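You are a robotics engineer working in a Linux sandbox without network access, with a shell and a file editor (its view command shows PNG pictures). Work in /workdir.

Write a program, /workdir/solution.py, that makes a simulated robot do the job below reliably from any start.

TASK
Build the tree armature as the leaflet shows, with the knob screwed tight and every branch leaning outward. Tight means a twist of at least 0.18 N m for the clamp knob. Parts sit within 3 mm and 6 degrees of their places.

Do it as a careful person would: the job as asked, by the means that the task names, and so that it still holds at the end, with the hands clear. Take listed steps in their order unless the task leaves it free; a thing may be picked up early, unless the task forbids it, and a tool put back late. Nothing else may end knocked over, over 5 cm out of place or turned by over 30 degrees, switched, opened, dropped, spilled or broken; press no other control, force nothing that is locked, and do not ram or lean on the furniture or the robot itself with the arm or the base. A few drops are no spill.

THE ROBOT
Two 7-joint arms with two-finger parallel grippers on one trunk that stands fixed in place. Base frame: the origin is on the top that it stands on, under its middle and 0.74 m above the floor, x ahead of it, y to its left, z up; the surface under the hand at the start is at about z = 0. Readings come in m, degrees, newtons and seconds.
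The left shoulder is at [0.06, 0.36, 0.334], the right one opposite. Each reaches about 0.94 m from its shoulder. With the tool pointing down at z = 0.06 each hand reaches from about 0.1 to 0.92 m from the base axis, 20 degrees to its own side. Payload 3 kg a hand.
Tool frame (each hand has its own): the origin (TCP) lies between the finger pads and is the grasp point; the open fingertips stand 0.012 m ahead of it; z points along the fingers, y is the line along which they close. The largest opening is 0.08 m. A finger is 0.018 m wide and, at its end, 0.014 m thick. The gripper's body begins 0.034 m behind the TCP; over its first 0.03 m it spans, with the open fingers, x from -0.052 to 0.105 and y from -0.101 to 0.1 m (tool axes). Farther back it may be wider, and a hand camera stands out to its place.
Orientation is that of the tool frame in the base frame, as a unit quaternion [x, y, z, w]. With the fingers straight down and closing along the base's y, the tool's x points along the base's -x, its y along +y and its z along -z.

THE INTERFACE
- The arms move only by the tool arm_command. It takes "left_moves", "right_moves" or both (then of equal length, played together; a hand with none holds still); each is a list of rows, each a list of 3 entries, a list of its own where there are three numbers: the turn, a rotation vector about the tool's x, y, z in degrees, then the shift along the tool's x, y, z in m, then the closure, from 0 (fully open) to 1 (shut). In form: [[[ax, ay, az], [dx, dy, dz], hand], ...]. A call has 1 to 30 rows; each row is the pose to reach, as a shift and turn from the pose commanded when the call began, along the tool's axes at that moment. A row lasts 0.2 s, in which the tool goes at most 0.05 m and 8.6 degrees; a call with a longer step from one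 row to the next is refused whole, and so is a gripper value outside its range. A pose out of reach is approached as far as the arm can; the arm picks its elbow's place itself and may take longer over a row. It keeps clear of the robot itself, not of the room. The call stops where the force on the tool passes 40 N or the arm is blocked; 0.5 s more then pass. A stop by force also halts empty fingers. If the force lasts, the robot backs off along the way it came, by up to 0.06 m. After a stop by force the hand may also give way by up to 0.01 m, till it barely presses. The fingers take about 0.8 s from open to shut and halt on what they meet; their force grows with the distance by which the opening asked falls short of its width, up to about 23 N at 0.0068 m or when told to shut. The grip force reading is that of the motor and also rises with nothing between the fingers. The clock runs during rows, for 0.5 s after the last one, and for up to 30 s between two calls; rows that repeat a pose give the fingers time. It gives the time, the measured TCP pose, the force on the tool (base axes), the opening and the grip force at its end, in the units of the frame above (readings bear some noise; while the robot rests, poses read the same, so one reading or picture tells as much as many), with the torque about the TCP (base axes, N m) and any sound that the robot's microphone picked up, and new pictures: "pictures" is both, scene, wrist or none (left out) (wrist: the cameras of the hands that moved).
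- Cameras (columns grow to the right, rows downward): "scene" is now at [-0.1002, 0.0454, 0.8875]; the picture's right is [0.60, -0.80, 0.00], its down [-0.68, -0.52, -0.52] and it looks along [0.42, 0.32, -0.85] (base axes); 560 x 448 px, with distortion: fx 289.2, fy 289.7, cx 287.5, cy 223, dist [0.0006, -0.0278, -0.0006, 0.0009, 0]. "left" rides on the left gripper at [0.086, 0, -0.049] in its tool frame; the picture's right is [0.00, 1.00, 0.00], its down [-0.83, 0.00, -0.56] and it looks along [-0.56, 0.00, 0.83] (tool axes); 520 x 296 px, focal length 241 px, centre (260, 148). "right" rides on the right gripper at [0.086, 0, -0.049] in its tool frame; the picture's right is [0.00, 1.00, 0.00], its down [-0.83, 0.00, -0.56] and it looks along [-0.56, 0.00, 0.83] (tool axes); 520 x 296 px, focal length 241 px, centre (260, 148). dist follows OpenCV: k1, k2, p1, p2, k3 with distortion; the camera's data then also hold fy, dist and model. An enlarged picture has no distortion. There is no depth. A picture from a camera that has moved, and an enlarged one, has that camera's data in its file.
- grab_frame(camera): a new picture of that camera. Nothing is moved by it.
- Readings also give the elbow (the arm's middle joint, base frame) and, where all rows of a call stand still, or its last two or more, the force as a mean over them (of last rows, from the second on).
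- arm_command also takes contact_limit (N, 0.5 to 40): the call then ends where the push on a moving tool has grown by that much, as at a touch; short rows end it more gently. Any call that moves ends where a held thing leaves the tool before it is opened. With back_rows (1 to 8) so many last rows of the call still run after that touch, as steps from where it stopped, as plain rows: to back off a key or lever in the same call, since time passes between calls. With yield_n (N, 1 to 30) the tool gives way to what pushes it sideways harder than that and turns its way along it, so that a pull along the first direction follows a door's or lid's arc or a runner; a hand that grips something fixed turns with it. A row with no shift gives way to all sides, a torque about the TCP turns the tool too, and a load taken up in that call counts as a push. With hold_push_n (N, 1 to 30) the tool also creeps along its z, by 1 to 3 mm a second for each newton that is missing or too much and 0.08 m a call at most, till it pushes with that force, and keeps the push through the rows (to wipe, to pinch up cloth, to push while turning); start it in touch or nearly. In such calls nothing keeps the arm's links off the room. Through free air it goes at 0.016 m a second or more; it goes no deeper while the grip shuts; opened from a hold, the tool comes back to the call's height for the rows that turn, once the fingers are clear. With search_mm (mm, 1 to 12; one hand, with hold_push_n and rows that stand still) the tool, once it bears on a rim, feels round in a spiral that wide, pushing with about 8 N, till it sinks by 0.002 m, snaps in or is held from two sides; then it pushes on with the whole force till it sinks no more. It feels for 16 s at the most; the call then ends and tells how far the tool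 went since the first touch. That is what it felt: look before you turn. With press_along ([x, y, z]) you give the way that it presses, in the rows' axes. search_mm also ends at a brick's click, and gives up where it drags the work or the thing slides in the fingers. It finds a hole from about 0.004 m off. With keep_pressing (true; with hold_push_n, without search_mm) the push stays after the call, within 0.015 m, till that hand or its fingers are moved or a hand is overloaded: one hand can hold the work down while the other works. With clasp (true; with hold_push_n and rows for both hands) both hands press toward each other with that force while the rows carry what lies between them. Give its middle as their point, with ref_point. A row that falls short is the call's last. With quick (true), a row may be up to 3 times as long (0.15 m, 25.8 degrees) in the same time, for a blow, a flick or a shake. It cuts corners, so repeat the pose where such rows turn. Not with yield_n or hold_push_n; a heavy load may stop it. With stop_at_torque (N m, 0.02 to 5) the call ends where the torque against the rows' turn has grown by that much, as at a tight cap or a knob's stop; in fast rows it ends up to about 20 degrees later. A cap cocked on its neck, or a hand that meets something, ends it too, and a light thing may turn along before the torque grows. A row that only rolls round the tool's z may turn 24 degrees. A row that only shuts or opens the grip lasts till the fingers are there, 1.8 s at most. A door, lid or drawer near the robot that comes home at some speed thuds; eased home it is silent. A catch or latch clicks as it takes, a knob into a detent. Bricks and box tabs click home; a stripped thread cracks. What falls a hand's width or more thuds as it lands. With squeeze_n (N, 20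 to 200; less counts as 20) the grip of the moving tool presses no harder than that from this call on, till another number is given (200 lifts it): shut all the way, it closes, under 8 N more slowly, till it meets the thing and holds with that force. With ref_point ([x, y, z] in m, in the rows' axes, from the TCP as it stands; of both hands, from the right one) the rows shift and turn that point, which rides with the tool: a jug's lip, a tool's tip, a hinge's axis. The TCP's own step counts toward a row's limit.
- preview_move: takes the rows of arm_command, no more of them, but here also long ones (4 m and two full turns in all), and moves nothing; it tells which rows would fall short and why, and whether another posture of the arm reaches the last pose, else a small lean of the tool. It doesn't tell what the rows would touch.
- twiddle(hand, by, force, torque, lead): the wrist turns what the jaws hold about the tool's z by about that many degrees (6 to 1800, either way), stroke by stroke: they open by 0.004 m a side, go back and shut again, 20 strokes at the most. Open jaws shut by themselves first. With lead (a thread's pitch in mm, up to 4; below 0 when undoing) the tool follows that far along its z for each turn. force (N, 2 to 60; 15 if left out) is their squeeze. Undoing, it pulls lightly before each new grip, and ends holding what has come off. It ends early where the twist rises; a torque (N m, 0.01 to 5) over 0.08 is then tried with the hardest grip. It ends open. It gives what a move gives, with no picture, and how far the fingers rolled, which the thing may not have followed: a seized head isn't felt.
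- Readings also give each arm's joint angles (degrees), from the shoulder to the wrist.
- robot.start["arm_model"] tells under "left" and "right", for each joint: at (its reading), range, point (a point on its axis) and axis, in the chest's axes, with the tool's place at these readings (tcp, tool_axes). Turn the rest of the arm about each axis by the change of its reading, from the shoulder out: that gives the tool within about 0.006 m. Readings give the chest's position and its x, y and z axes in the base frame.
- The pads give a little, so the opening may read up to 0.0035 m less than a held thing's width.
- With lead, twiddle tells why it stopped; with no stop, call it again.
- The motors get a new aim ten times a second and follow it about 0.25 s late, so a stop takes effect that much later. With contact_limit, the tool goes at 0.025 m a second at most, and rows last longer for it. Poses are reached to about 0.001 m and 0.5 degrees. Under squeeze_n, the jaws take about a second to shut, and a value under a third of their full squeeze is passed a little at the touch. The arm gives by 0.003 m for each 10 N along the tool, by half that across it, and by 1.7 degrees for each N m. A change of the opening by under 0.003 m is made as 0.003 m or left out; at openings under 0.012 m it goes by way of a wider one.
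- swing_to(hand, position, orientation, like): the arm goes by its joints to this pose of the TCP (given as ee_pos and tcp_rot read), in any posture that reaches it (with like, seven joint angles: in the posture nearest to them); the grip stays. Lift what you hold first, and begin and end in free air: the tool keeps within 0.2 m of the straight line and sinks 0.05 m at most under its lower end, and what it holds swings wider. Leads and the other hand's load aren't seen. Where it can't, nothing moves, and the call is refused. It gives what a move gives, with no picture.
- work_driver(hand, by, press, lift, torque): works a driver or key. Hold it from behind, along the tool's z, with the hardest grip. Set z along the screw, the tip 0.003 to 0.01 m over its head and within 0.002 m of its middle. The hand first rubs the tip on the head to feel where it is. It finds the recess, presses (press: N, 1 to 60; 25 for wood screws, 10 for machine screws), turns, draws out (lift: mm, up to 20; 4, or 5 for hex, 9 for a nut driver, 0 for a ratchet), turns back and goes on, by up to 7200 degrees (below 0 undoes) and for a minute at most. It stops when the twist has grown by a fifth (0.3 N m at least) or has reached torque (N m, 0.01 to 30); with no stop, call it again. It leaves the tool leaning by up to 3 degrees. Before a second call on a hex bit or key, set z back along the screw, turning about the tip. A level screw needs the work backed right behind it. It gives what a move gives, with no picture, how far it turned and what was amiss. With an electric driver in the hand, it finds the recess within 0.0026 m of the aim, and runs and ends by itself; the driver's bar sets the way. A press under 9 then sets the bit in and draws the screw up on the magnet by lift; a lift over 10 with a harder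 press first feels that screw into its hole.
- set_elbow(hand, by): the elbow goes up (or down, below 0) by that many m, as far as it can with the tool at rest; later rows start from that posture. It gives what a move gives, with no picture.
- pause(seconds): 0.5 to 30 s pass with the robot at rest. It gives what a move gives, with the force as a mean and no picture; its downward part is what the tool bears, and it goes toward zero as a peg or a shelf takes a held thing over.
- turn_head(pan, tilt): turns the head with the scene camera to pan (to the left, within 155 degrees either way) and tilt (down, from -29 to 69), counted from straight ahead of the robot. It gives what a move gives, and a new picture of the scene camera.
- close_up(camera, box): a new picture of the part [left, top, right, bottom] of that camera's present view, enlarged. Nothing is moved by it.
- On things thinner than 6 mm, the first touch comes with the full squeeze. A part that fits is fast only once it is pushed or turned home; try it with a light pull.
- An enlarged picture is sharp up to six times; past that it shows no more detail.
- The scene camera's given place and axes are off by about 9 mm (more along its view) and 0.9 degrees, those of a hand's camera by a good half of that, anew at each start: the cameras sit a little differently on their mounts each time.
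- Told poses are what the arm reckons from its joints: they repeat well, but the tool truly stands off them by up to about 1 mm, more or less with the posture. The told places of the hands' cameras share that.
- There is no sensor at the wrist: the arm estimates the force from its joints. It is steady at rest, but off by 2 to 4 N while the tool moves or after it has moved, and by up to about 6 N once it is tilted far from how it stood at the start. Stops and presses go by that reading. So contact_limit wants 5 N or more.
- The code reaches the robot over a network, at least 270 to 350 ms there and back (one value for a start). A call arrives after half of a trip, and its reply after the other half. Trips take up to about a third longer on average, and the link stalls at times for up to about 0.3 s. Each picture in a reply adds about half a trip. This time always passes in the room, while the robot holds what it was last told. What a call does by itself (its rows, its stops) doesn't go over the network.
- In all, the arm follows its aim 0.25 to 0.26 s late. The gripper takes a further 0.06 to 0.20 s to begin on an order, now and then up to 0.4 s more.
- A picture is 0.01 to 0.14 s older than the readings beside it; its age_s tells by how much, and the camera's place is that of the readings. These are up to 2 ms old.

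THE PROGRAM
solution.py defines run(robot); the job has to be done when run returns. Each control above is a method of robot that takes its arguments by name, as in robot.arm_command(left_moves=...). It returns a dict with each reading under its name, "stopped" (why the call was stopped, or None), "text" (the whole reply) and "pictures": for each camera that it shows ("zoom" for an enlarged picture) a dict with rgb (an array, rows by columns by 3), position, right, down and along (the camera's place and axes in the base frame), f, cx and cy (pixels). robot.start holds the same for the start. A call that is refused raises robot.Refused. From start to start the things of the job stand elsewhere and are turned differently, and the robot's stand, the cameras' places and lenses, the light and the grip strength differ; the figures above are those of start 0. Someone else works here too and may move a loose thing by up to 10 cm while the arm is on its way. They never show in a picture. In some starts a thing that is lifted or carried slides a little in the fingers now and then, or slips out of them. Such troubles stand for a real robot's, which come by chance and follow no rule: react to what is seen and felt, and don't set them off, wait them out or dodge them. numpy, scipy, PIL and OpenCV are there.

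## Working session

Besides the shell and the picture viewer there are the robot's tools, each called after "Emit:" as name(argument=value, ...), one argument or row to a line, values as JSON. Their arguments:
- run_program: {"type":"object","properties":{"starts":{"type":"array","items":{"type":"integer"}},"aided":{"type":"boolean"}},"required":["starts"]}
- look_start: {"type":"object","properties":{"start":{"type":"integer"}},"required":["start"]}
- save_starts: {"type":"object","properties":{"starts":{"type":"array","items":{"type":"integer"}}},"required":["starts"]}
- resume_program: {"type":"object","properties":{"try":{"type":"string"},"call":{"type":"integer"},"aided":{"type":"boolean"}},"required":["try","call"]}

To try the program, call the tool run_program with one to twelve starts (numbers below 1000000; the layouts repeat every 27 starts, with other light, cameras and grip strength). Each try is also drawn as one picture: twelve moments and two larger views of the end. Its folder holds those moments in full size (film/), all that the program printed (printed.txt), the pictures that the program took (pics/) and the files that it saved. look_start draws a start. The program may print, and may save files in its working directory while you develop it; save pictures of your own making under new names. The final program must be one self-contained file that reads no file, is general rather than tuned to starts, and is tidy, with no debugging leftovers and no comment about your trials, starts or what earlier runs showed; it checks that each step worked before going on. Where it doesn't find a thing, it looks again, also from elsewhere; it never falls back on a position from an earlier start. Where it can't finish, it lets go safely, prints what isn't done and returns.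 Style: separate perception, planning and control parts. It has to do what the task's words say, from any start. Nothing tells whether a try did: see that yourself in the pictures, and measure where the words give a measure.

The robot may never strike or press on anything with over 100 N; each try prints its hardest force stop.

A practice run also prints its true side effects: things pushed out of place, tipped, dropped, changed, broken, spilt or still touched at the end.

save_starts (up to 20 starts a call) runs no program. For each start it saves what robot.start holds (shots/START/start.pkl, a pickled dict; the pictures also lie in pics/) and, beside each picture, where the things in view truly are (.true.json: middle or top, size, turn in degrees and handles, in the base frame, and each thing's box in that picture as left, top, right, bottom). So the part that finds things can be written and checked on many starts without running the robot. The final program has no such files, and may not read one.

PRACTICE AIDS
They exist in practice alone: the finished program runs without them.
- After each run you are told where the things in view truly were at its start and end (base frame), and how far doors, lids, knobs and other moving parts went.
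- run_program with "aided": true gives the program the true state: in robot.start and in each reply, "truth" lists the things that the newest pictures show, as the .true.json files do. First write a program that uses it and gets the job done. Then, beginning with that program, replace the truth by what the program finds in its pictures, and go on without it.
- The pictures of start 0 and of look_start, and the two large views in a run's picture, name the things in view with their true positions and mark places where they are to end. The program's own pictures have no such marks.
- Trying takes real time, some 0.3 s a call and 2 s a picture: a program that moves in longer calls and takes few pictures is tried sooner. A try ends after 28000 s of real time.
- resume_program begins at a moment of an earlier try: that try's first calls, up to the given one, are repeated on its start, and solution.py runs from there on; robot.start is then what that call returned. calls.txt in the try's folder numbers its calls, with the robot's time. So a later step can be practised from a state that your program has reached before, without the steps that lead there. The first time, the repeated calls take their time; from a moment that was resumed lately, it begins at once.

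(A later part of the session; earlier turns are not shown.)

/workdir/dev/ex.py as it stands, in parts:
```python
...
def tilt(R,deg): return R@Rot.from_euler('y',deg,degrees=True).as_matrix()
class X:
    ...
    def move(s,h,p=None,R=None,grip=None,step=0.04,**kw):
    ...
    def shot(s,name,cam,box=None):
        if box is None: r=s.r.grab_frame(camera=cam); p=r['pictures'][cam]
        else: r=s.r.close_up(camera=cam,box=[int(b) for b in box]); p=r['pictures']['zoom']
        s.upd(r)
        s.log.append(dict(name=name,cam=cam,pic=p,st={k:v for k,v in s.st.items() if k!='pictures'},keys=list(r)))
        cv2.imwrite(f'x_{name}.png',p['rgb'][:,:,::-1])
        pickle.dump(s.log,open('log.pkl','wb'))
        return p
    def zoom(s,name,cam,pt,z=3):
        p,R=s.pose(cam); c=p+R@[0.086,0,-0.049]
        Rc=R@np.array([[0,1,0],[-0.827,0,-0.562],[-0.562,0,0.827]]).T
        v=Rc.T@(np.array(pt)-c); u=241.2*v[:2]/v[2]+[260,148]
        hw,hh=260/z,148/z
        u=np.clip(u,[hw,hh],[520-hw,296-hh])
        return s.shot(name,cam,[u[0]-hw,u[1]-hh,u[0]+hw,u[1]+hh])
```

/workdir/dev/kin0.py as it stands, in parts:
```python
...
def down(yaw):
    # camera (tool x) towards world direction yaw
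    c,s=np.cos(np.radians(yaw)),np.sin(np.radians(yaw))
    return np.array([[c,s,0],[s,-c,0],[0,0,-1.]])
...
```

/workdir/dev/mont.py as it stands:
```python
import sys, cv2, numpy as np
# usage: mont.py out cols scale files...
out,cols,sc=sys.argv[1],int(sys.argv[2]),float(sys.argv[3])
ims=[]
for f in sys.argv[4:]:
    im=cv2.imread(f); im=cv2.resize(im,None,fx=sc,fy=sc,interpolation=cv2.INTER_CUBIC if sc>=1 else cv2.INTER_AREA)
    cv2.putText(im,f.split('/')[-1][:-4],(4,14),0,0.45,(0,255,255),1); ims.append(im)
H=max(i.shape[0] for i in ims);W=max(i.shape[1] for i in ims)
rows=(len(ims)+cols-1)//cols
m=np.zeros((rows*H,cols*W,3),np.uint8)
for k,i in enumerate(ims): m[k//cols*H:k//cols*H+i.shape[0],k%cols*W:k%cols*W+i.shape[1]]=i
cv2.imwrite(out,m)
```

View /workdir/tmp/a.png

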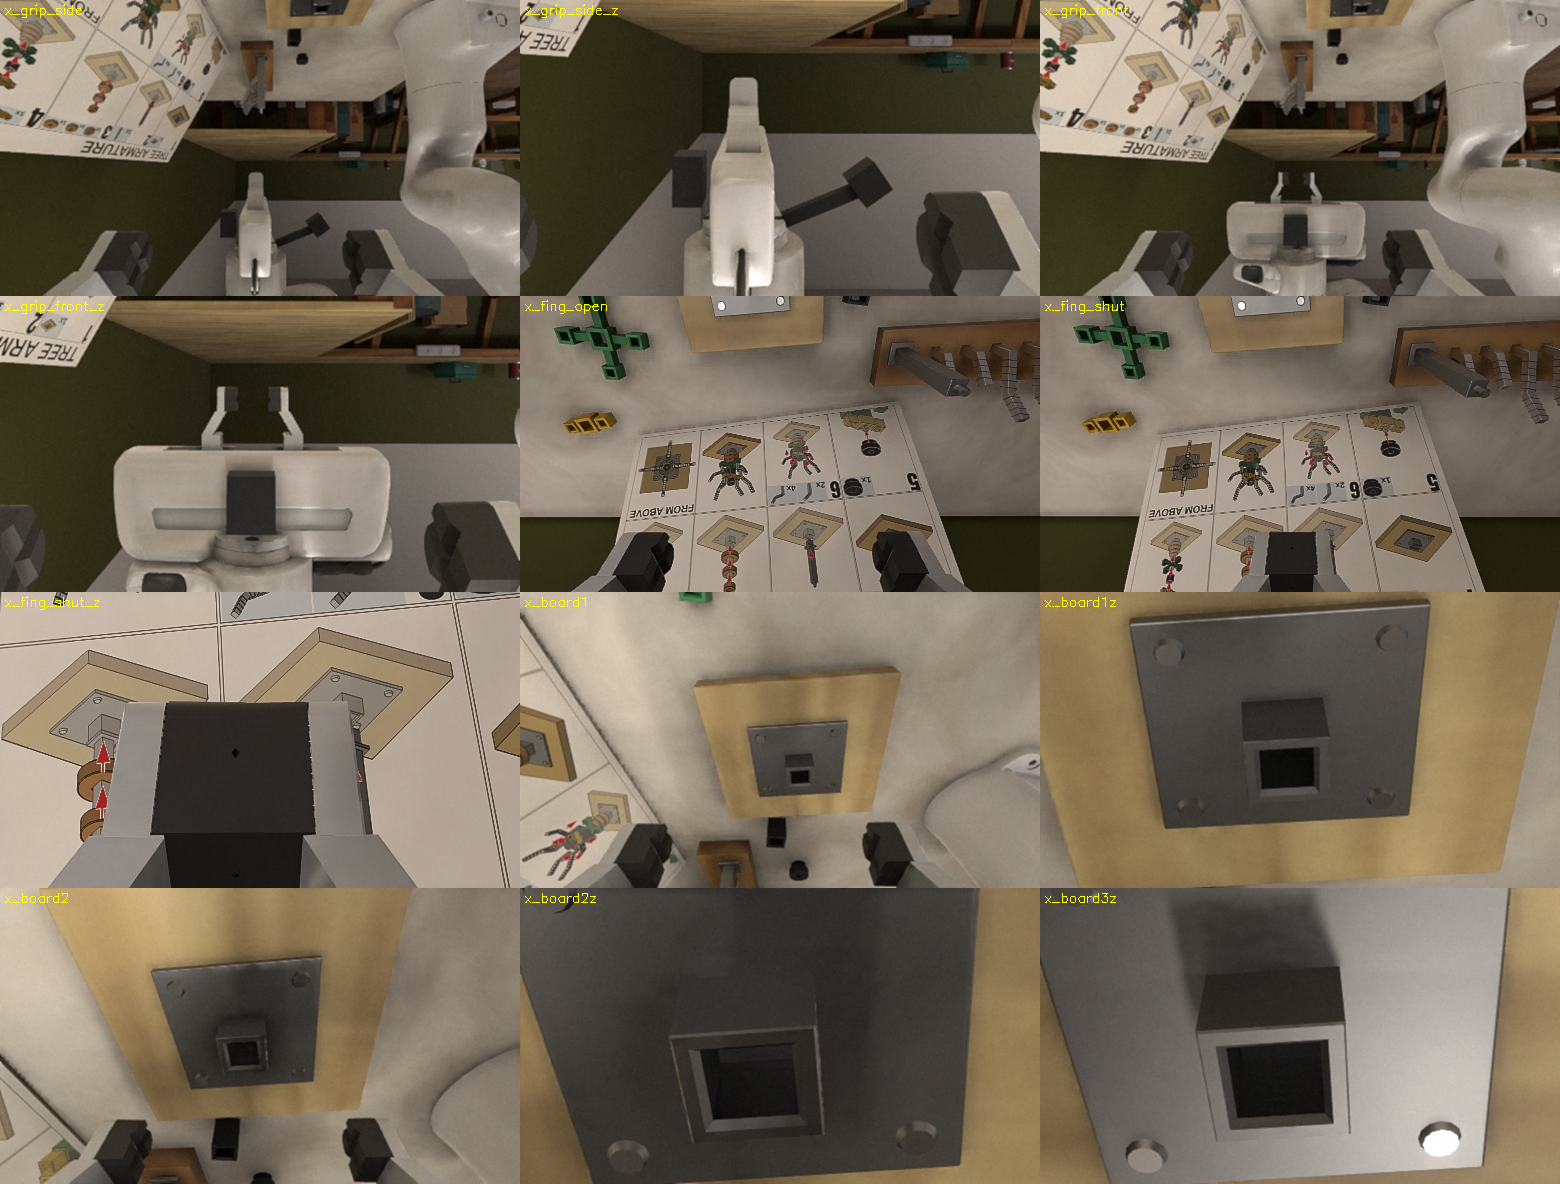

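```bash
cd /workdir; cat > solution.py <<'EOF'
import sys; sys.path.insert(0,'/workdir/dev')
from ex import *
def view(x,h,name,pt,yaw,dist,z=2.5,tl=0):
    R=tilt(down(yaw),tl)
    p=np.array(pt)-R@(np.array([0.086,0,-0.049])+dist*np.array([-0.562,0,0.827]))
    x.move(h,p,R); x.zoom(name,h,pt,z)
def run(robot):
    x=X(robot)
    T={t['name']:t for t in x.truth}
    x.move('right',[0.42,-0.05,0.25])
    for n,short,zz in [('large cork ring','lr',2.6),('small cork ring','sr',3.2),('four-way hub','h4',1.8),('two-way hub','h2',2.6)]:
        for yaw in (180,-90,-10):
            view(x,'right',f'{short}_{yaw}',T[n]['centre'],yaw,0.17,zz)
    view(x,'right','mr',T['medium cork ring']['centre'],-90,0.17,3)
    x.move('right',[0.42,-0.05,0.25],down(-90))
    for yaw in (180,-90,-10):
        view(x,'right',f'bd_{yaw}',[0.304,0.268,0.03],yaw,0.24,1.5)
    view(x,'right','sp_r',T['spacer']['centre'],-90,0.18,3.5)
    x.move('right',[0.42,-0.05,0.25],down(-90))
    x.move('left',[0.40,0.55,0.25],down(180))
    x.shot('hold_top','left')
    x.move('left',[0.40,0.50,0.25],down(90))
    x.shot('hold_top2','left')
    x.zoom('post_a','left',[0.393,0.457,0.15],3)
    x.move('left',[0.36,0.50,0.22],down(60))
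    x.zoom('post_b','left',[0.393,0.457,0.15],3)
    x.zoom('knob_a','left',T['clamp knob']['centre'],5)
    x.zoom('sp_a','left',T['spacer']['centre'],5)
    x.move('left',[0.40,0.74,0.20],down(90))
    view(x,'left','br_side',[0.41,0.694,0.06],93,0.17,1.3,-35)
    x.shot('br_side_full','left')
    x.move('left',[0.40,0.70,0.25],down(90))
    x.move('left',[0.40,0.60,0.22],down(140))
    x.shot('hold_3','left')
    x.zoom('br_3','left',[0.40,0.6,0.05],2)
    x.zoom('br_3b','left',[0.40,0.5,0.05],2)
    x.move('left',[0.40,0.60,0.25],down(180))
    x.move('left',[0.40,0.60,0.25],down(-90))
    x.move('left',[0.40,0.50,0.22],down(-90))
    x.shot('hold_4','left')
    x.zoom('br_4','left',[0.40,0.56,0.05],2)
    x.move('left',[0.50,0.50,0.25],down(-90))
    x.move('left',[0.42,0.60,0.30],down(180))
    # right camera sees the post from the side
    view(x,'right','post_side',[0.393,0.457,0.085],-87,0.25,1.4,-40)
    x.zoom('post_side_top','right',[0.393,0.457,0.145],5)
    x.zoom('post_side_bot','right',[0.393,0.457,0.025],5)
EOF
```

```text
(no output)
```

Emit:
run_program(
  starts=[3],
  aided=true,
)

```text
start 3: the program ran to its end; ended at 115 s after 66 calls; force stops 0; side effects: none; picture: runs/005_start3/film.png
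truly, at the start (base frame, m): armature board middle [0.304, 0.268, 0.023], turned -86.0 degrees; square post middle [0.393, 0.457, 0.082], turned -87.0 degrees; large cork ring middle [0.203, 0.069, 0.008], turned -97.0 degrees; medium cork ring middle [0.168, -0.02, 0.008], turned -77.0 degrees; small cork ring middle [0.276, 0.069, 0.008], turned -73.0 degrees; four-way hub middle [0.378, 0.077, 0.01], turned -94.0 degrees; spacer middle [0.327, 0.393, 0.015], turned -96.0 degrees; two-way hub middle [0.503, 0.005, 0.01], turned -81.0 degrees; long branch middle [0.411, 0.694, 0.055], turned 3.0 degrees; long branch middle [0.413, 0.657, 0.055], turned 3.0 degrees; long branch middle [0.415, 0.619, 0.055], turned 3.0 degrees; long branch middle [0.417, 0.581, 0.055], turned 3.0 degrees; short branch middle [0.402, 0.542, 0.043], turned 3.0 degrees; short branch middle [0.404, 0.504, 0.043], turned 3.0 degrees; clamp knob middle [0.292, 0.5, 0.01], turned -146.0 degrees; branch holder middle [0.396, 0.573, 0.011], turned -87.0 degrees
truly, at the end (base frame, m): armature board middle [0.304, 0.268, 0.023], turned -86.0 degrees; square post middle [0.393, 0.457, 0.082], turned -87.0 degrees; large cork ring middle [0.203, 0.069, 0.008], turned -97.0 degrees; medium cork ring middle [0.168, -0.02, 0.008], turned -77.0 degrees; small cork ring middle [0.276, 0.069, 0.008], turned -73.0 degrees; four-way hub middle [0.378, 0.077, 0.01], turned -94.0 degrees; spacer middle [0.327, 0.393, 0.015], turned -96.0 degrees; two-way hub middle [0.503, 0.005, 0.01], turned -81.0 degrees; long branch middle [0.411, 0.694, 0.055], turned 3.0 degrees; long branch middle [0.413, 0.657, 0.055], turned 3.0 degrees; long branch middle [0.415, 0.619, 0.055], turned 3.0 degrees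; long branch middle [0.417, 0.581, 0.055], turned 3.0 degrees; short branch middle [0.402, 0.542, 0.043], turned 3.0 degrees; short branch middle [0.404, 0.504, 0.043], turned 3.0 degrees; clamp knob middle [0.292, 0.5, 0.01], turned -146.0 degrees; armature leaflet middle [0.594, 0.291, 0.133], turned -82.0 degrees
.1, 91.9, -40.8, 62.1, -82.5] F [0.1, -1.6, 0.2] w 0.0799 None
right t 71.5 at [0.3268 0.3786 0.116 ] err [-0.2   0.76  1.14] [ 0.16  0.   -0.16] q [53.3, 65.2, 32.4, 54.5, -31.7, 67.5, -8.4] F [0.9, -1.7, 0.9] w 0.0799 None
right t 75.3 at [ 0.4224 -0.0505  0.2492] err [ 2.4 -0.5 -0.8] [ 0.41 -0.08  0.16] q [-4.8, -8.2, 45.1, 138.6, 8.3, 47.2, -55.8] F [-0.8, 0.9, -0.8] w 0.0799 None
left t 76.7 at [0.4002 0.5503 0.25  ] err [0.2 0.3 0. ] [-0.11  0.11 -0.23] q [-29.8, -20.8, 0.5, 153.8, 0.3, 47.1, -29.6] F [-0.3, 0.3, 0.7] w 0.0799 None
left t 80.5 at [0.4001 0.4999 0.2497] err [ 0.1 -0.1 -0.3] [-0.08 -0.24  0.08] q [-12.6, -25.6, -10.3, 157.7, -5.8, 47.5, -107.9] F [0.0, 1.7, -1.7] w 0.0799 None
left t 83.3 at [0.3596 0.5    0.2198] err [-0.4  0.  -0.2] [0.1  0.06 0.1 ] q [-9.6, -29.9, -17.6, 165.4, -12.6, 44.1, -135.7] F [-1.3, -1.0, 0.3] w 0.0799 None
left t 87.3 at [0.4    0.7402 0.201 ] err [0.  0.2 1. ] [-0.08  0.24 -0.08] q [-15.9, 5.5, -32.3, 134.1, 4.2, 41.7, -141.2] F [-0.3, -1.1, 1.0] w 0.0799 None
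left t 89.1 at [0.4076 0.7543 0.1295] err [ 0.7584  0.0341 -0.0542] [ 0.19 -0.3   0.07] q [-32.7, 30.8, -25.1, 108.9, 32.8, 76.8, -162.5] F [-1.5, -2.1, 0.2] w 0.0799 None
left t 92.1 at [0.3997 0.7003 0.2499] err [-0.3  0.3 -0.1] [ 0.16 -0.    0.16] q [-16.8, -5.8, -28.1, 137.6, -3.8, 47.4, -132.1] F [0.9, -1.0, -0.7] w 0.0799 None
left t 94.3 at [0.3998 0.5996 0.2209] err [-0.2 -0.4  0.9] [ 0.04  0.11 -0.13] q [-18.2, -13.2, -17.5, 151.0, -6.1, 41.7, -70.8] F [0.4, 1.0, -0.1] w 0.0799 None
left t 98.1 at [0.3997 0.6005 0.2492] err [-0.3  0.5 -0.8] [-0.34 -0.23  0.46] q [-23.2, -16.3, -12.3, 149.4, -4.2, 46.6, -31.7] F [0.0, -1.0, -1.3] w 0.0799 None
left t 101.3 at [0.4001 0.5999 0.2505] err [ 0.1 -0.1  0.5] [ 0.32  0.49 -0.  ] q [-34.5, -16.0, -0.6, 149.1, -0.9, 47.1, 55.5] F [-0.3, -1.0, -0.1] w 0.0799 None
left t 102.8 at [0.3994 0.4989 0.22  ] err [-0.6 -1.1  0. ] [ 0.32 -0.16 -0.08] q [-28.2, -21.6, 6.5, 159.8, 3.3, 41.5, 65.2] F [-0.1, 0.7, -0.5] w 0.0799 None
left t 106.1 at [0.5    0.5013 0.2504] err [0.  1.3 0.4] [-0.41 -0.08 -0.16] q [-27.0, -8.2, 9.1, 141.0, 2.3, 47.2, 70.3] F [-0.3, -1.0, 0.0] w 0.0799 None
left t 110.1 at [0.4205 0.599  0.3007] err [ 0.5 -1.   0.7] [-0.11  0.    0.11] q [-23.4, -17.9, -9.8, 142.5, -3.5, 55.3, -30.7] F [-0.5, -0.9, -1.5] w 0.0799 None
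right t 113.0 at [0.3995 0.314  0.169 ] err [-0.9918 -0.047  -1.8116] [-0.39  0.13  0.16] q [25.6, 47.3, 40.4, 101.9, -9.8, 8.4, -36.0] F [-0.3, -1.0, -0.9] w 0.0799 None
```

```bash
cd /workdir/runs/005_start3; python3 ../../dev/mont.py /workdir/tmp/a.png 3 1.0 x_lr_180.png x_lr_-90.png x_sr_-10.png x_h4_180.png x_h4_-90.png x_h4_-10.png x_h2_180.png x_h2_-90.png x_h2_-10.png x_bd_180.png x_bd_-90.png x_sp_r.png;  python3 ../../dev/mont.py /workdir/tmp/b.png 3 1.0 x_hold_top.png x_post_a.png x_post_b.png x_knob_a.png x_sp_a.png x_br_side.png x_hold_3.png x_br_3.png x_br_3b.png x_br_4.png x_post_side.png x_post_side_top.png x_post_side_bot.png x_hold_top2.png x_hold_4.png
```

```text
(no output)
```

View /workdir/tmp/a.png

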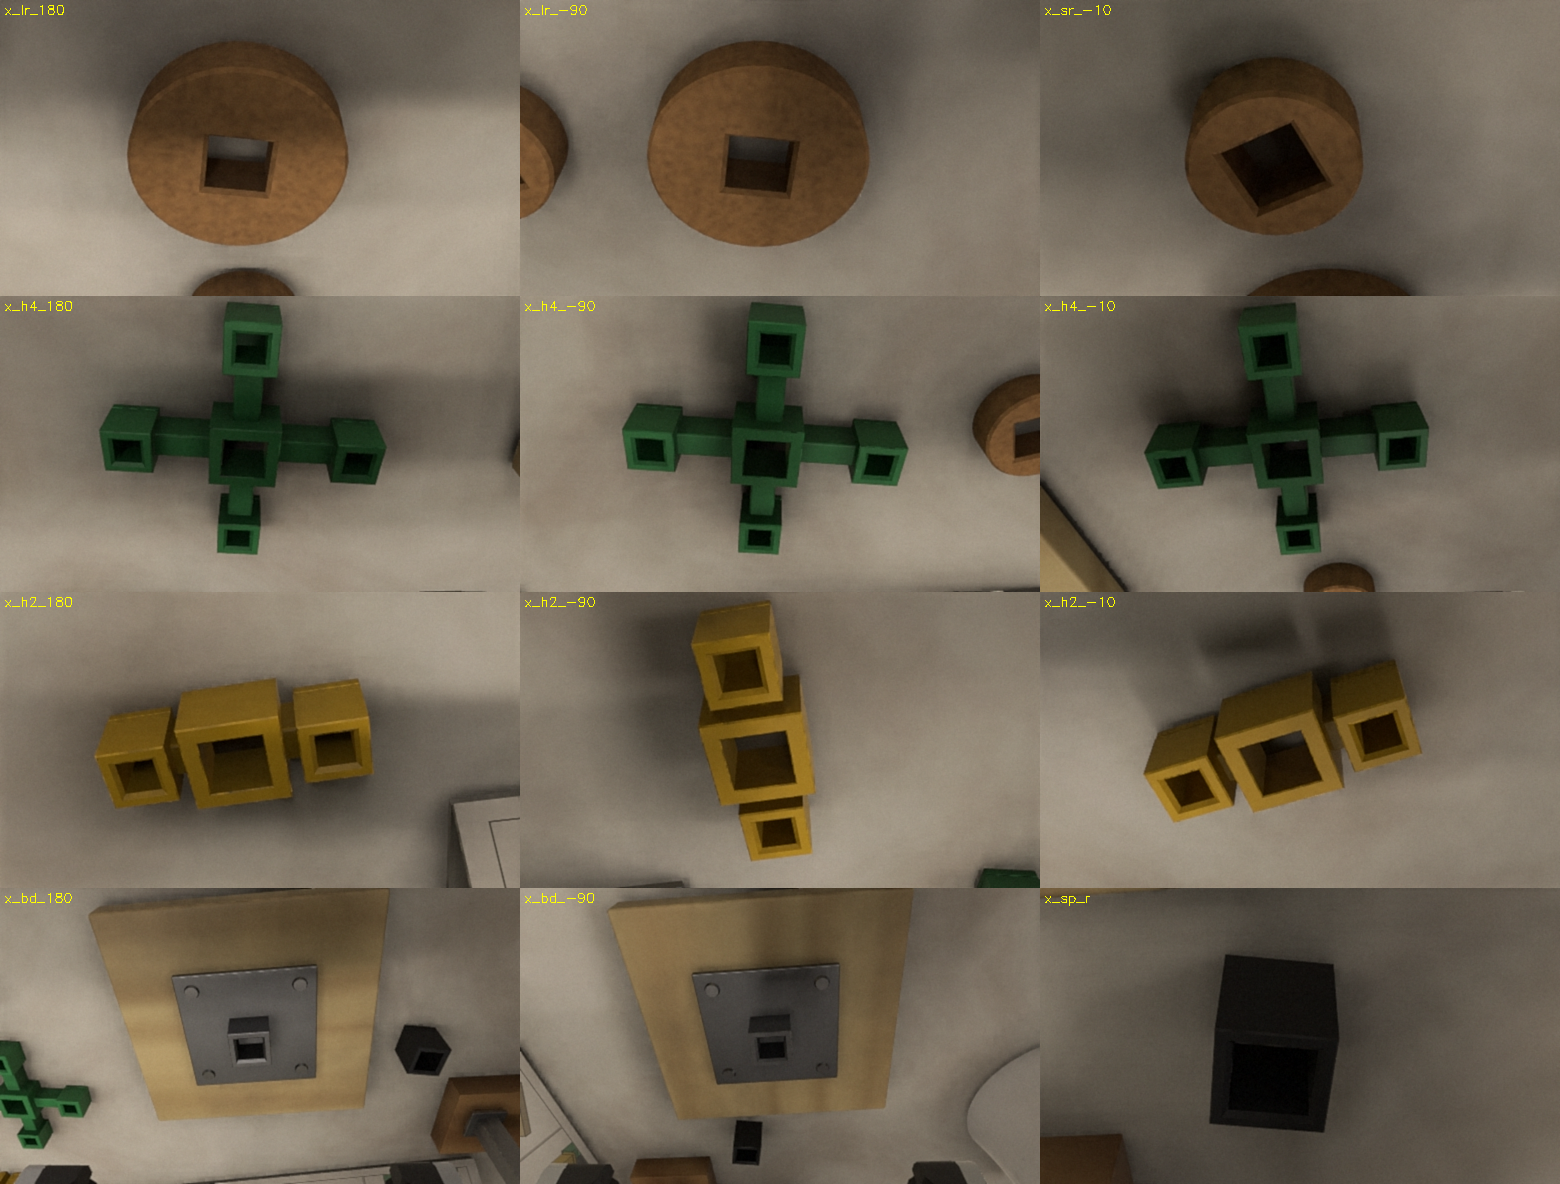

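View /workdir/tmp/b.png

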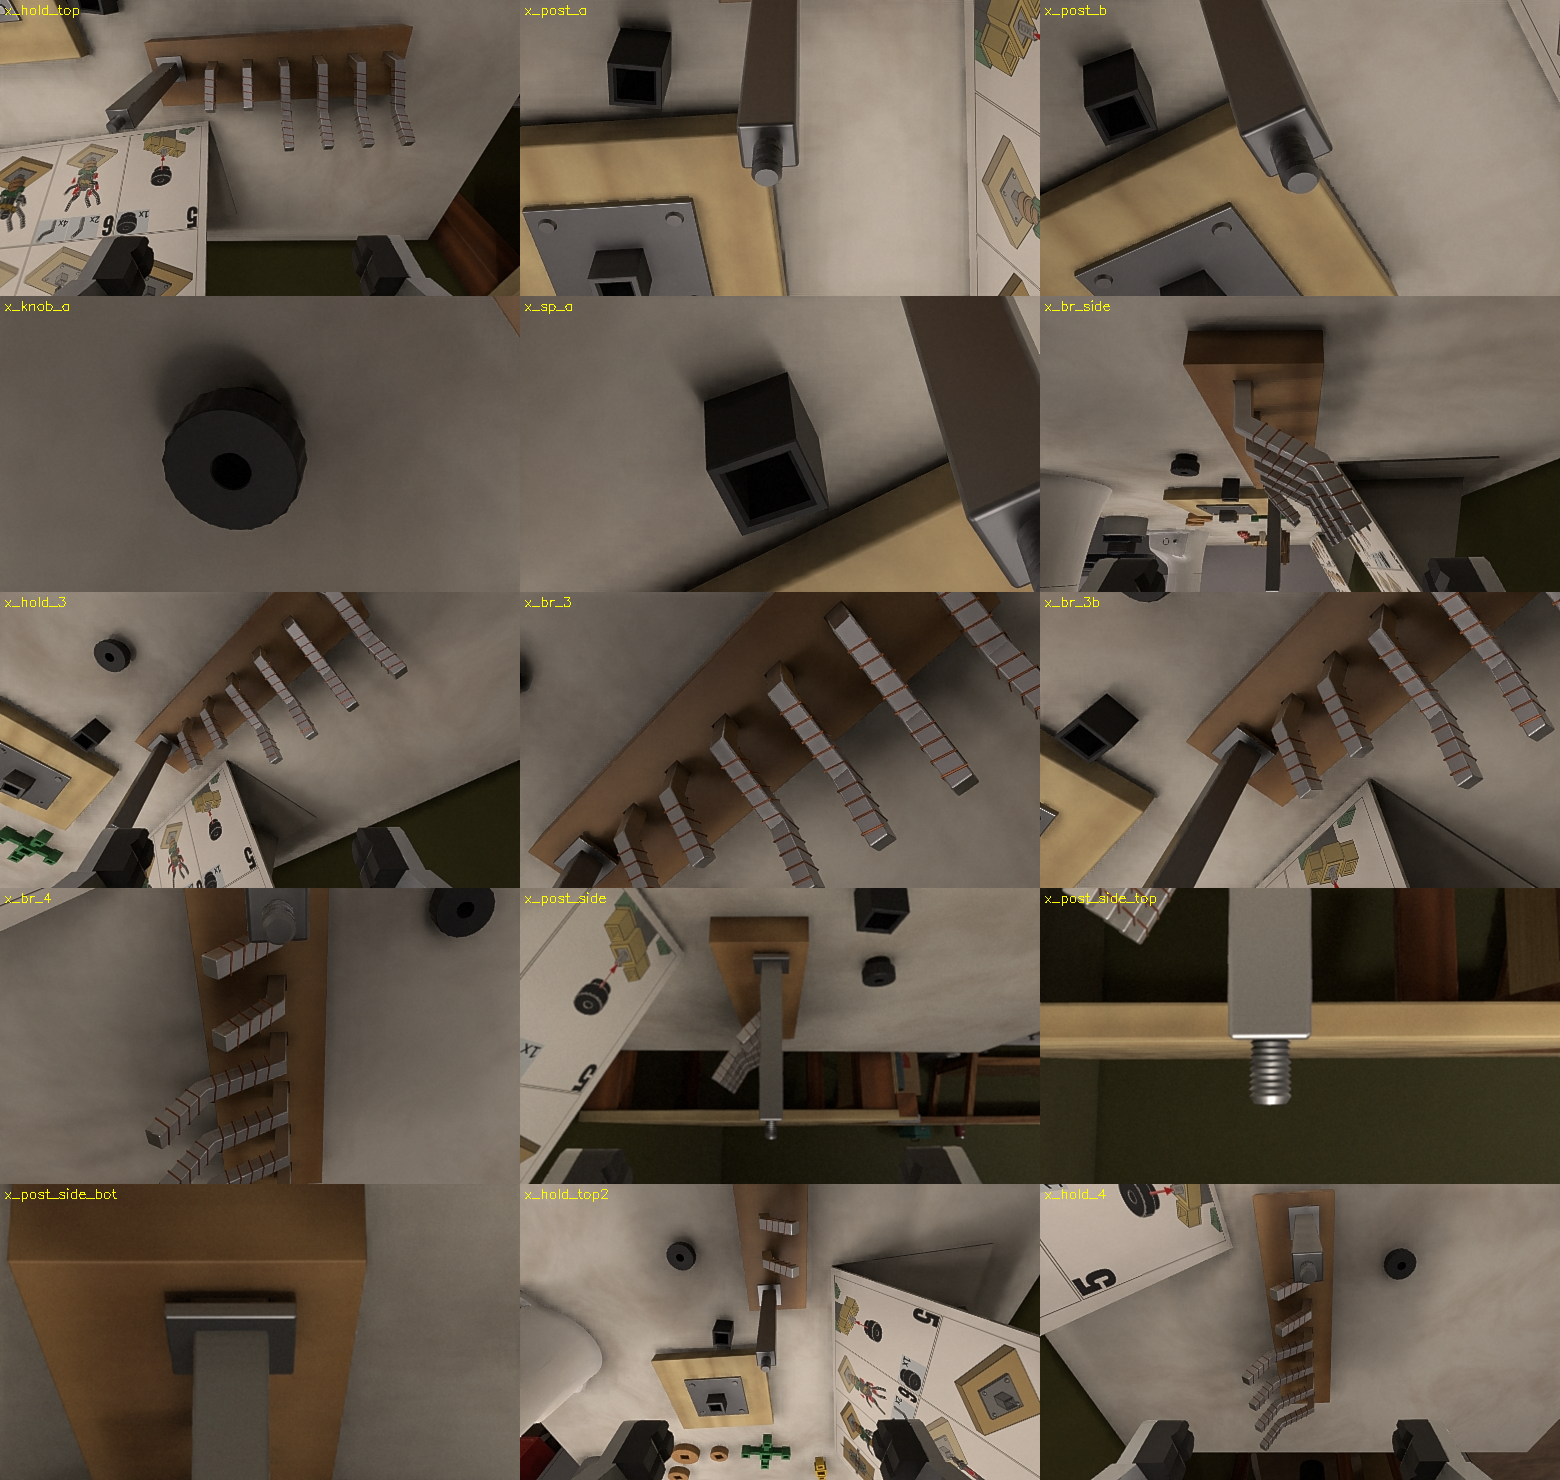

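```bash
cd /workdir; python3 -c "
import pickle, numpy as np
from scipy.spatial.transform import Rotation as R
np.set_printoptions(precision=2,suppress=True,linewidth=200)
L=pickle.load(open('runs/005_start3/log.pkl','rb'))
a=np.radians(34.2)
N=np.array([[0,1,0],[-np.cos(a),0,-np.sin(a)],[-np.sin(a),0,np.cos(a)]]).T
for e in L:
    h=e['cam'];p=e['pic'];d=e['st']
    Rt=R.from_quat(d[h+'_tcp_rot']).as_matrix()
    Rc=np.c_[p['right'],p['down'],p['along']]
    print(e['name'].ljust(14),h,1000*Rt.T@(p['position']-d[h+'_ee_pos']),R.from_matrix(Rt.T@Rc@N.T).as_rotvec(degrees=True),p['f'],p['cx'],p['cy'],p['rgb'].shape)
"
```

```text
lr_180         right [ 85.8   -0.07 -49.4 ] [-0.16  0.05 -0.03] 626.3 257.4 145.4 (296, 520, 3)
lr_-90         right [ 85.87   0.44 -49.38] [-0.07 -0.06  0.21] 626.3 260.0 150.6 (296, 520, 3)
lr_-10         right [ 85.63   0.42 -49.17] [ 0.09 -0.04  0.23] 626.3 262.6 150.6 (296, 520, 3)
sr_180         right [ 86.4   -0.47 -49.2 ] [-0.08  0.   -0.19] 767.7 260.0 152.8 (296, 520, 3)
sr_-90         right [ 85.83   0.75 -49.12] [-0.05 -0.09  0.21] 767.7 261.6 152.8 (296, 520, 3)
sr_-10         right [ 85.43   0.63 -49.48] [ 0.07 -0.07  0.31] 767.7 264.8 149.6 (296, 520, 3)
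h4_180         right [ 86.2   -0.39 -49.53] [-0.11  0.   -0.32] 434.0 259.1 148.0 (296, 520, 3)
h4_-90         right [ 85.8    0.49 -49.3 ] [-0.02 -0.08  0.17] 432.7 260.0 148.9 (296, 520, 3)
h4_-10         right [ 85.15  -0.1  -49.  ] [-0.01 -0.1   0.2 ] 432.7 260.9 148.9 (296, 520, 3)
h2_180         right [ 86.61   0.18 -49.42] [-0.08  0.1  -0.1 ] 626.3 260.0 153.2 (296, 520, 3)
h2_-90         right [ 86.1    0.79 -49.1 ] [-0.13 -0.05  0.28] 626.3 265.2 150.6 (296, 520, 3)
h2_-10         right [ 85.66   0.41 -49.07] [ 0.1  -0.07  0.24] 626.3 262.6 150.6 (296, 520, 3)
mr             right [ 85.68  -0.48 -49.12] [-0.15 -0.12 -0.05] 720.9 260.0 152.5 (296, 520, 3)
bd_180         right [ 86.91  -0.22 -49.22] [-0.16  0.14 -0.21] 361.5 260.7 151.7 (296, 520, 3)
bd_-90         right [ 85.95   0.68 -49.51] [-0.06 -0.03  0.21] 362.4 263.0 150.3 (296, 520, 3)
bd_-10         right [ 86.     0.18 -49.15] [ 0.17 -0.12  0.15] 361.5 262.2 148.7 (296, 520, 3)
sp_r           right [ 86.16   0.26 -48.74] [ 0.03 -0.1  -0.16] 840.0 261.7 156.7 (296, 520, 3)
hold_top       left [ 85.1   -0.44 -48.13] [-0.16  0.01 -0.03] 241.2 260.0 148.0 (296, 520, 3)
hold_top2      left [ 86.03   0.53 -48.22] [ 0.05  0.03 -0.18] 241.2 260.0 148.0 (296, 520, 3)
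post_a         left [ 86.13   0.53 -48.22] [ 0.05  0.02 -0.23] 720.9 289.9 65.8 (296, 520, 3)
post_b         left [ 86.54   0.48 -48.01] [ 0.08 -0.05 -0.07] 721.2 31.3 50.8 (296, 520, 3)
knob_a         left [ 86.59   0.56 -48.01] [ 0.09 -0.06 -0.11] 1206.1 510.0 350.5 (296, 520, 3)
sp_a           left [ 86.54   0.48 -48.01] [ 0.08 -0.06 -0.11] 1206.1 165.0 80.5 (296, 520, 3)
br_side        left [ 86.07   0.51 -48.43] [0.07 0.16 0.  ] 313.2 262.6 148.0 (296, 520, 3)
br_side_full   left [ 85.96   0.52 -48.59] [ 0.08  0.21 -0.  ] 241.2 260.0 148.0 (296, 520, 3)
hold_3         left [ 85.61   0.72 -47.74] [ 0.03 -0.    0.2 ] 241.2 260.0 148.0 (296, 520, 3)
br_3           left [ 85.53   0.   -47.84] [ 0.01  0.01 -0.31] 482.4 260.0 258.0 (296, 520, 3)
br_3b          left [ 85.53   0.   -47.74] [ 0.02  0.01 -0.3 ] 482.4 398.0 148.0 (296, 520, 3)
hold_4         left [ 85.42  -1.06 -48.78] [-0.03  0.15  0.11] 241.2 260.0 148.0 (296, 520, 3)
br_4           left [ 85.22  -1.06 -48.78] [-0.03  0.18  0.1 ] 482.4 262.0 154.0 (296, 520, 3)
post_side      right [ 85.91   0.74 -49.44] [ 0.06 -0.17 -0.03] 337.2 262.8 144.5 (296, 520, 3)
post_side_top  right [ 86.     0.54 -49.51] [ 0.09 -0.19 -0.03] 1190.0 269.9 -157.9 (296, 520, 3)
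post_side_bot  right [ 85.94   0.54 -49.58] [ 0.09 -0.19 -0.03] 1206.1 270.0 400.5 (296, 520, 3)
```

```bash
cd /workdir; cat > dev/meas.py <<'EOF'
"""offline: bundle-adjust part dimensions from logged pictures"""
import numpy as np, cv2, pickle
from scipy.spatial.transform import Rotation as Rot
np.set_printoptions(precision=3,suppress=True,linewidth=200)
def T6(v):
    T=np.eye(4); T[:3,:3]=Rot.from_rotvec(v[3:]).as_matrix(); T[:3,3]=v[:3]; return T
def Tz(x,y,z,yaw): return T6(np.array([x,y,z,0,0,yaw]))
def camT(p):
    T=np.eye(4); T[:3,:3]=Rot.from_matrix(np.c_[p['right'],p['down'],p['along']]).as_matrix(); T[:3,3]=p['position']; return T
class Sh:
    def __init__(s): s.E=[]; s.S=[]
    def edge(s,a,b,n1,n2,smooth=0,n=8,tag=''):
        s.E.append((np.array(a,float),np.array(b,float),np.array(n1,float),np.array(n2,float),smooth,n,tag))
    def prism(s,poly,z0,z1,T=np.eye(4),smooth=0,edges=True,n=8,tag='',bottom=True):
        poly=np.array(poly,float); m=len(poly); R=T[:3,:3]; f=lambda p,z:R@np.r_[p,z]+T[:3,3]
        d=np.roll(poly,-1,0)-poly; N=np.c_[d[:,1],-d[:,0],np.zeros(m)]; N/=np.linalg.norm(N,axis=1)[:,None]; N=N@R.T; up=R[:,2]
        s.S.append(np.array([np.r_[N[i],N[i]@f(poly[i],z0)] for i in range(m)]+[np.r_[up,up@f(poly[0],z1)],np.r_[-up,-up@f(poly[0],z0)]]))
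        if not edges: return
        for i in range(m):
            j=(i+1)%m; k=1 if smooth else n
            s.edge(f(poly[i],z1),f(poly[j],z1),N[i],up,0,k,tag+'top')
            if bottom: s.edge(f(poly[i],z0),f(poly[j],z0),N[i],-up,0,k,tag+'bot')
            s.edge(f(poly[i],z0),f(poly[i],z1),N[i-1],N[i],smooth,max(3,n//2),tag+'side')
    def box(s,c,sx,sy,z0,z1,**k): s.prism(rect(sx,sy)+c,z0,z1,**k)
    def cyl(s,c,d,z0,z1,m=48,**k):
        a=np.arange(m)*2*np.pi/m; s.prism(np.c_[np.cos(a),np.sin(a)]*d/2+c,z0,z1,smooth=1,**k)
    def loop(s,poly,z,n=8,tag=''):
        for i in range(len(poly)): s.edge(np.r_[poly[i],z],np.r_[poly[(i+1)%len(poly)],z],[0,0,1],[0,0,1],0,n,tag)
    def tube(s,c,o,mouth,bore,z0,z1,ch,tag=''):
        n0=len(s.S); s.box(c,o,o,z0,z1,tag=tag); s.S.pop()
        w=(o-mouth)/2; r=(o+mouth)/4
        for dx,dy in((1,0),(-1,0),(0,1),(0,-1)):
            s.box(np.array(c)+[dx*r,dy*r],w if dx else o,w if dy else o,z0,z1,edges=False)
        s.loop(rect(mouth,mouth)+c,z1,tag=tag+'mouth')
        if bore: s.loop(rect(bore,bore)+c,z1-ch,tag=tag+'bore')
    def arrays(s):
        P=[];D=[];A=[];B=[];M=[];G=[]
        for a,b,n1,n2,sm,n,tag in s.E:
            t=((np.arange(n)+0.5)/n*0.8+0.1)[:,None]
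            P.append(a+(b-a)*t); D+= [(b-a)/np.linalg.norm(b-a)]*n; A+=[n1]*n; B+=[n2]*n; M+=[sm]*n; G+=[tag]*n
        return np.vstack(P),np.array(D),np.array(A),np.array(B),np.array(M,bool),np.array(G)
def rect(a,b): return np.array([[a,b],[-a,b],[-a,-b],[a,-b]])/2
def visible(sh,arr,eye):
    P,D,A,B,M,G=arr; V=eye-P; V/=np.linalg.norm(V,axis=1)[:,None]
    a=(A*V).sum(1)>0; b=(B*V).sum(1)>0
    ok=np.where(M,a!=b,a|b)
    for S in sh.S:
        num=S[:,3]-0.05-P@S[:,:3].T; den=V@S[:,:3].T
        with np.errstate(all='ignore'): t=num/den
        lo=np.where(den<0,t,-1e9).max(1); hi=np.where(den>0,t,1e9).min(1)
        ok&=~((lo<hi)&(hi>0.3))
    return ok
def proj(p,X): return X[:,:2]/X[:,2:]*p['f']+[p['cx']-0.5,p['cy']-0.5]
def ap(T,P): return P@T[:3,:3].T+T[:3,3]
def prep(p):
    if 'im' not in p: p['im']=cv2.GaussianBlur(np.log(p['rgb'].astype(np.float32)+15),(0,0),0.8)
    return p['im']
def search(p,uv,nr,sig):
    w=int(np.ceil(2.5*sig))+2; s=np.arange(-w,w+0.1,0.5); tg=np.c_[-nr[:,1],nr[:,0]]
    pr=0
    for o in(-2,-1,0,1,2):
        q=(uv[:,None]+s[None,:,None]*nr[:,None]+o*tg[:,None]).astype(np.float32)
        pr=pr+cv2.remap(prep(p),q[...,0],q[...,1],cv2.INTER_CUBIC,borderMode=cv2.BORDER_REPLICATE)/5
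    g=np.linalg.norm(pr[:,2:]-pr[:,:-2],axis=2); s=s[1:-1]
    pk=(g[:,1:-1]>=g[:,:-2])&(g[:,1:-1]>g[:,2:]); st=g[:,1:-1]/(g[:,1:-1]+0.05)
    sc=pk*st*np.exp(-s[1:-1]**2/2/sig**2); i=sc.argmax(1); r=np.arange(len(uv))
    a,b,c=g[r,i],g[r,i+1],g[r,i+2]
    d=s[i+1]+0.25*(a-c)/np.minimum(a-2*b+c,-1e-9)
    return np.where(sc[r,i]>0,d,0),np.where(sc[r,i]>0,st[r,i],0)**2
def bundle(terms,x0,sig,sched=(8,6,4,3,2,1.5,1.5,1,1),show=None):
    """terms: (pic, shape_fn(x), pose_fn(x)->body in camera, mm units)"""
    keys=list(x0); x=np.array([x0[k] for k in keys],float); xs=x.copy(); sg=np.array([sig[k] for k in keys],float)
    class Rec(dict):
        def __getitem__(s,k): s.used.add(k); return dict.__getitem__(s,k)
    def D(x): d=Rec(zip(keys,x)); d.used=set(); return d
    for sp in sched:
        H=np.diag(1/sg**2); g=(xs-x)/sg**2; out=[]
        for p,sf,pf in terms:
            d=D(x); sh=sf(d); su=set(d.used); T=pf(d); arr=sh.arrays()
            ok=visible(sh,arr,np.linalg.inv(T)[:3,3]); uv=proj(p,ap(T,arr[0]))
            ok&=(uv>3).all(1)&(uv<np.array(p['rgb'].shape[1::-1])-4).all(1)
            if 'mask' in p: ok[ok]&=p['mask'][uv[ok,1].astype(int),uv[ok,0].astype(int)]
            uv=uv[ok]; tg=proj(p,ap(T,arr[0][ok]+0.1*arr[1][ok]))-uv; nr=np.c_[tg[:,1],-tg[:,0]]; nr/=np.linalg.norm(nr,axis=1)[:,None]
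            r,w=search(p,uv,nr,sp); w=w/(1+(r/sp)**2)**2
            J=np.zeros((len(r),len(x)))
            for k in d.used:
                i=keys.index(k); e=min(sg[i]*1e-2,1e-2); y=x.copy(); y[i]+=e; dy=D(y)
                P=sf(dy).arrays()[0] if k in su else arr[0]
                J[:,i]=((proj(p,ap(pf(dy),P[ok]))-uv)*nr).sum(1)/e
            W=w/(max(sp,1))**2; H+=J.T@(J*W[:,None]); g+=J.T@(r*W); out.append((p,uv,nr,r,w))
        x=x+np.linalg.solve(H,g)
    sd=np.sqrt(np.diag(np.linalg.inv(H)))
    if show:
        ims={}
        for p,uv,nr,r,w in out:
            im=ims.setdefault(id(p),cv2.resize(np.uint8(255*(p['rgb'][:,:,::-1]/255.)**0.6),None,fx=1.5,fy=1.5,interpolation=cv2.INTER_CUBIC))
            for u,ww in zip(uv,w): cv2.circle(im,tuple(int(a) for a in((u+0.5)*1.5-0.5)*16),20,(0,255,0) if ww>0.15 else (0,0,255),-1,cv2.LINE_AA,4)
        ims=[cv2.resize(i,(780,444)) for i in ims.values()]
        if len(ims)%2: ims.append(ims[0]*0)
        cv2.imwrite(show,np.vstack([np.hstack(ims[i:i+2]) for i in range(0,len(ims),2)]))
    return dict(zip(keys,x)),dict(zip(keys,sd))
def load(*runs):
    L={}
    for r in runs:
        for e in pickle.load(open(f'/workdir/runs/{r}/log.pkl','rb')):
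            p=dict(e['pic']); p['T']=camT(p); p['T'][:3,3]*=1000; p['cam']=e['cam']; p['st']=e['st']; p['name']=e['name']; L[e['name']]=p
    return L
class Prob:
    def __init__(s): s.x={}; s.s={}; s.t=[]
    def add(s,sig,**kw):
        for k,v in kw.items(): s.x[k]=v; s.s[k]=sig
    def six(s,n,st,sr,v=np.zeros(6)):
        if n+'0' in s.x: return
        for i in range(6): s.x[f'{n}{i}']=v[i]; s.s[f'{n}{i}']=st if i<3 else np.radians(sr)
    def term(s,p,sf,bf,st=0.4,sr=0.15):
        s.six(p['cam'],4,0.5); s.six('v'+p['name'],st,sr)
        six=lambda d,n:T6(np.array([d[f'{n}{i}'] for i in range(6)]))
        s.t.append((p,sf,lambda d:np.linalg.inv(p['T']@six(d,'v'+p['name'])@six(d,p['cam']))@bf(d)))
    def run(s,**k):
        x,sd=bundle(s.t,s.x,s.s,**k); s.res=x
        print('  '.join(f'{k}={x[k]:.2f}±{sd[k]:.2f}' if s.s[k]>0.1 else f'{k}={np.degrees(x[k]):.2f}d' for k in x if k[0]!='v'))
        return x
EOF
cat > dev/m1.py <<'EOF'
from meas import *
L=load('004_start3','005_start3')
def board(d):
    s=Sh(); s.box([0,0],170,170,0,d['bh'],n=16); s.box([0,0],d['pw'],d['pw'],d['bh'],d['ph'],n=12,bottom=False)
    s.tube([0,0],d['so'],d['sm'],d['sb'],d['ph'],45,d['sc']); return s
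def ring(D):
    def f(d):
        s=Sh(); s.cyl([0,0],D,0,16); s.S=[]; s.tube([0,0],D*0.7,d['rm'],d['rb'],0,16,d['rc']); s.E=[e for e in s.E[:144]+s.E[156:]]; return s
    return f
def hub(r,dirs):
    def f(d):
        s=Sh(); s.tube([0,0],d['ho'],d['hm'],0,0,20,1)
        for u in dirs:
            u=np.array(u); s.tube(u*d[r],d['ko'],d['km'],d['kb'],0,20,d['kc'])
            a,b=d['ho']/2,d[r]-d['ko']/2
            s.box(u*(a+b)/2,*( (b-a,d['aw']) if u[0] else (d['aw'],b-a)),d['a0'],d['a1'],edges=r=='r4')
        return s
    return f
P=Prob()
P.add(2,bh=20,pw=85,ph=24,so=26,sm=20,sb=16.5,sc=2,rm=19,rb=17,rc=1,ho=26,hm=17.5,ko=19,km=13,kb=10.5,kc=1.2,r4=42.5,r2=25.5,aw=10,a0=0,a1=12)
def body(n,x,y,yaw):
    P.add(1,**{n+'x':x,n+'y':y}); P.add(0.01,**{n+'a':np.radians(yaw)})
    return lambda d:Tz(d[n+'x'],d[n+'y'],0,d[n+'a'])
b=body('bd',304,268,-86); l=body('lr',203,69,-97); s=body('sr',276,69,-73); h4=body('h4',378,77,-94); h2=body('h2',503,5,-81)
for y in('180','-90','-10'):
    P.term(L['lr_'+y],ring(58),l); P.term(L['sr_'+y],ring(38),s)
x=P.run(sched=(20,15,10,8,6,4,3,2),show='../tmp/a.png')
P.x.update({k:v for k,v in x.items() if k.startswith('right')})
for y in('180','-90','-10'):
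    P.term(L['bd_'+y],board,b); P.term(L['h4_'+y],hub('r4',[(1,0),(-1,0),(0,1),(0,-1)]),h4); P.term(L['h2_'+y],hub('r2',[(1,0),(-1,0)]),h2)
for n in ('board1z','board2','board3z'): P.term(L[n],board,b)
P.run(sched=(6,4,4,3,2,2,1.5,1.5,1,1),show='../tmp/a.png')
im=cv2.imread('../tmp/a.png'); cv2.imwrite('../tmp/a.png',np.vstack([im[:444],im[444*3:444*5],im[444*8:]]))
EOF
cd dev; time python3 m1.py
```

```text
bh=20.00±2.00  pw=85.00±2.00  ph=24.00±2.00  so=26.00±2.00  sm=20.00±2.00  sb=16.50±2.00  sc=2.00±2.00  rm=16.63±0.09  rb=16.65±0.09  rc=0.14±0.12  ho=26.00±2.00  hm=17.50±2.00  ko=19.00±2.00  km=13.00±2.00  kb=10.50±2.00  kc=1.20±2.00  r4=42.50±2.00  r2=25.50±2.00  aw=10.00±2.00  a0=0.00±2.00  a1=12.00±2.00  bdx=304.00±1.00  bdy=268.00±1.00  bda=-86.00d  lrx=203.05±0.33  lry=69.20±0.33  lra=-96.91d  srx=275.55±0.34  sry=69.23±0.34  sra=-73.00d  h4x=378.00±1.00  h4y=77.00±1.00  h4a=-94.00d  h2x=503.00±1.00  h2y=5.00±1.00  h2a=-81.00d  right0=4.82±0.91  right1=0.96±0.69  right2=-1.43±0.32  right3=0.29d  right4=0.34d  right5=0.17d
bh=20.17±0.18  pw=90.05±0.11  ph=24.43±0.12  so=25.60±0.09  sm=19.82±0.08  sb=16.69±0.10  sc=1.97±0.14  rm=16.57±0.05  rb=16.58±0.05  rc=0.07±0.06  ho=26.03±0.07  hm=16.75±0.06  ko=17.87±0.04  km=12.53±0.05  kb=9.91±0.04  kc=1.08±0.05  r4=43.34±0.07  r2=26.13±0.05  aw=9.93±0.09  a0=0.65±0.17  a1=13.55±0.09  bdx=304.16±0.24  bdy=268.26±0.24  bda=-85.73d  lrx=203.11±0.29  lry=69.08±0.31  lra=-96.99d  srx=275.61±0.30  sry=69.12±0.31  sra=-73.14d  h4x=377.54±0.26  h4y=77.20±0.27  h4a=-94.56d  h2x=502.63±0.29  h2y=4.67±0.30  h2a=-80.67d  right0=4.86±0.40  right1=-1.06±0.20  right2=-0.57±0.17  right3=-0.33d  right4=0.30d  right5=0.29d
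real	0m8.428s
user	0m14.237s
sys	0m0.256s
```

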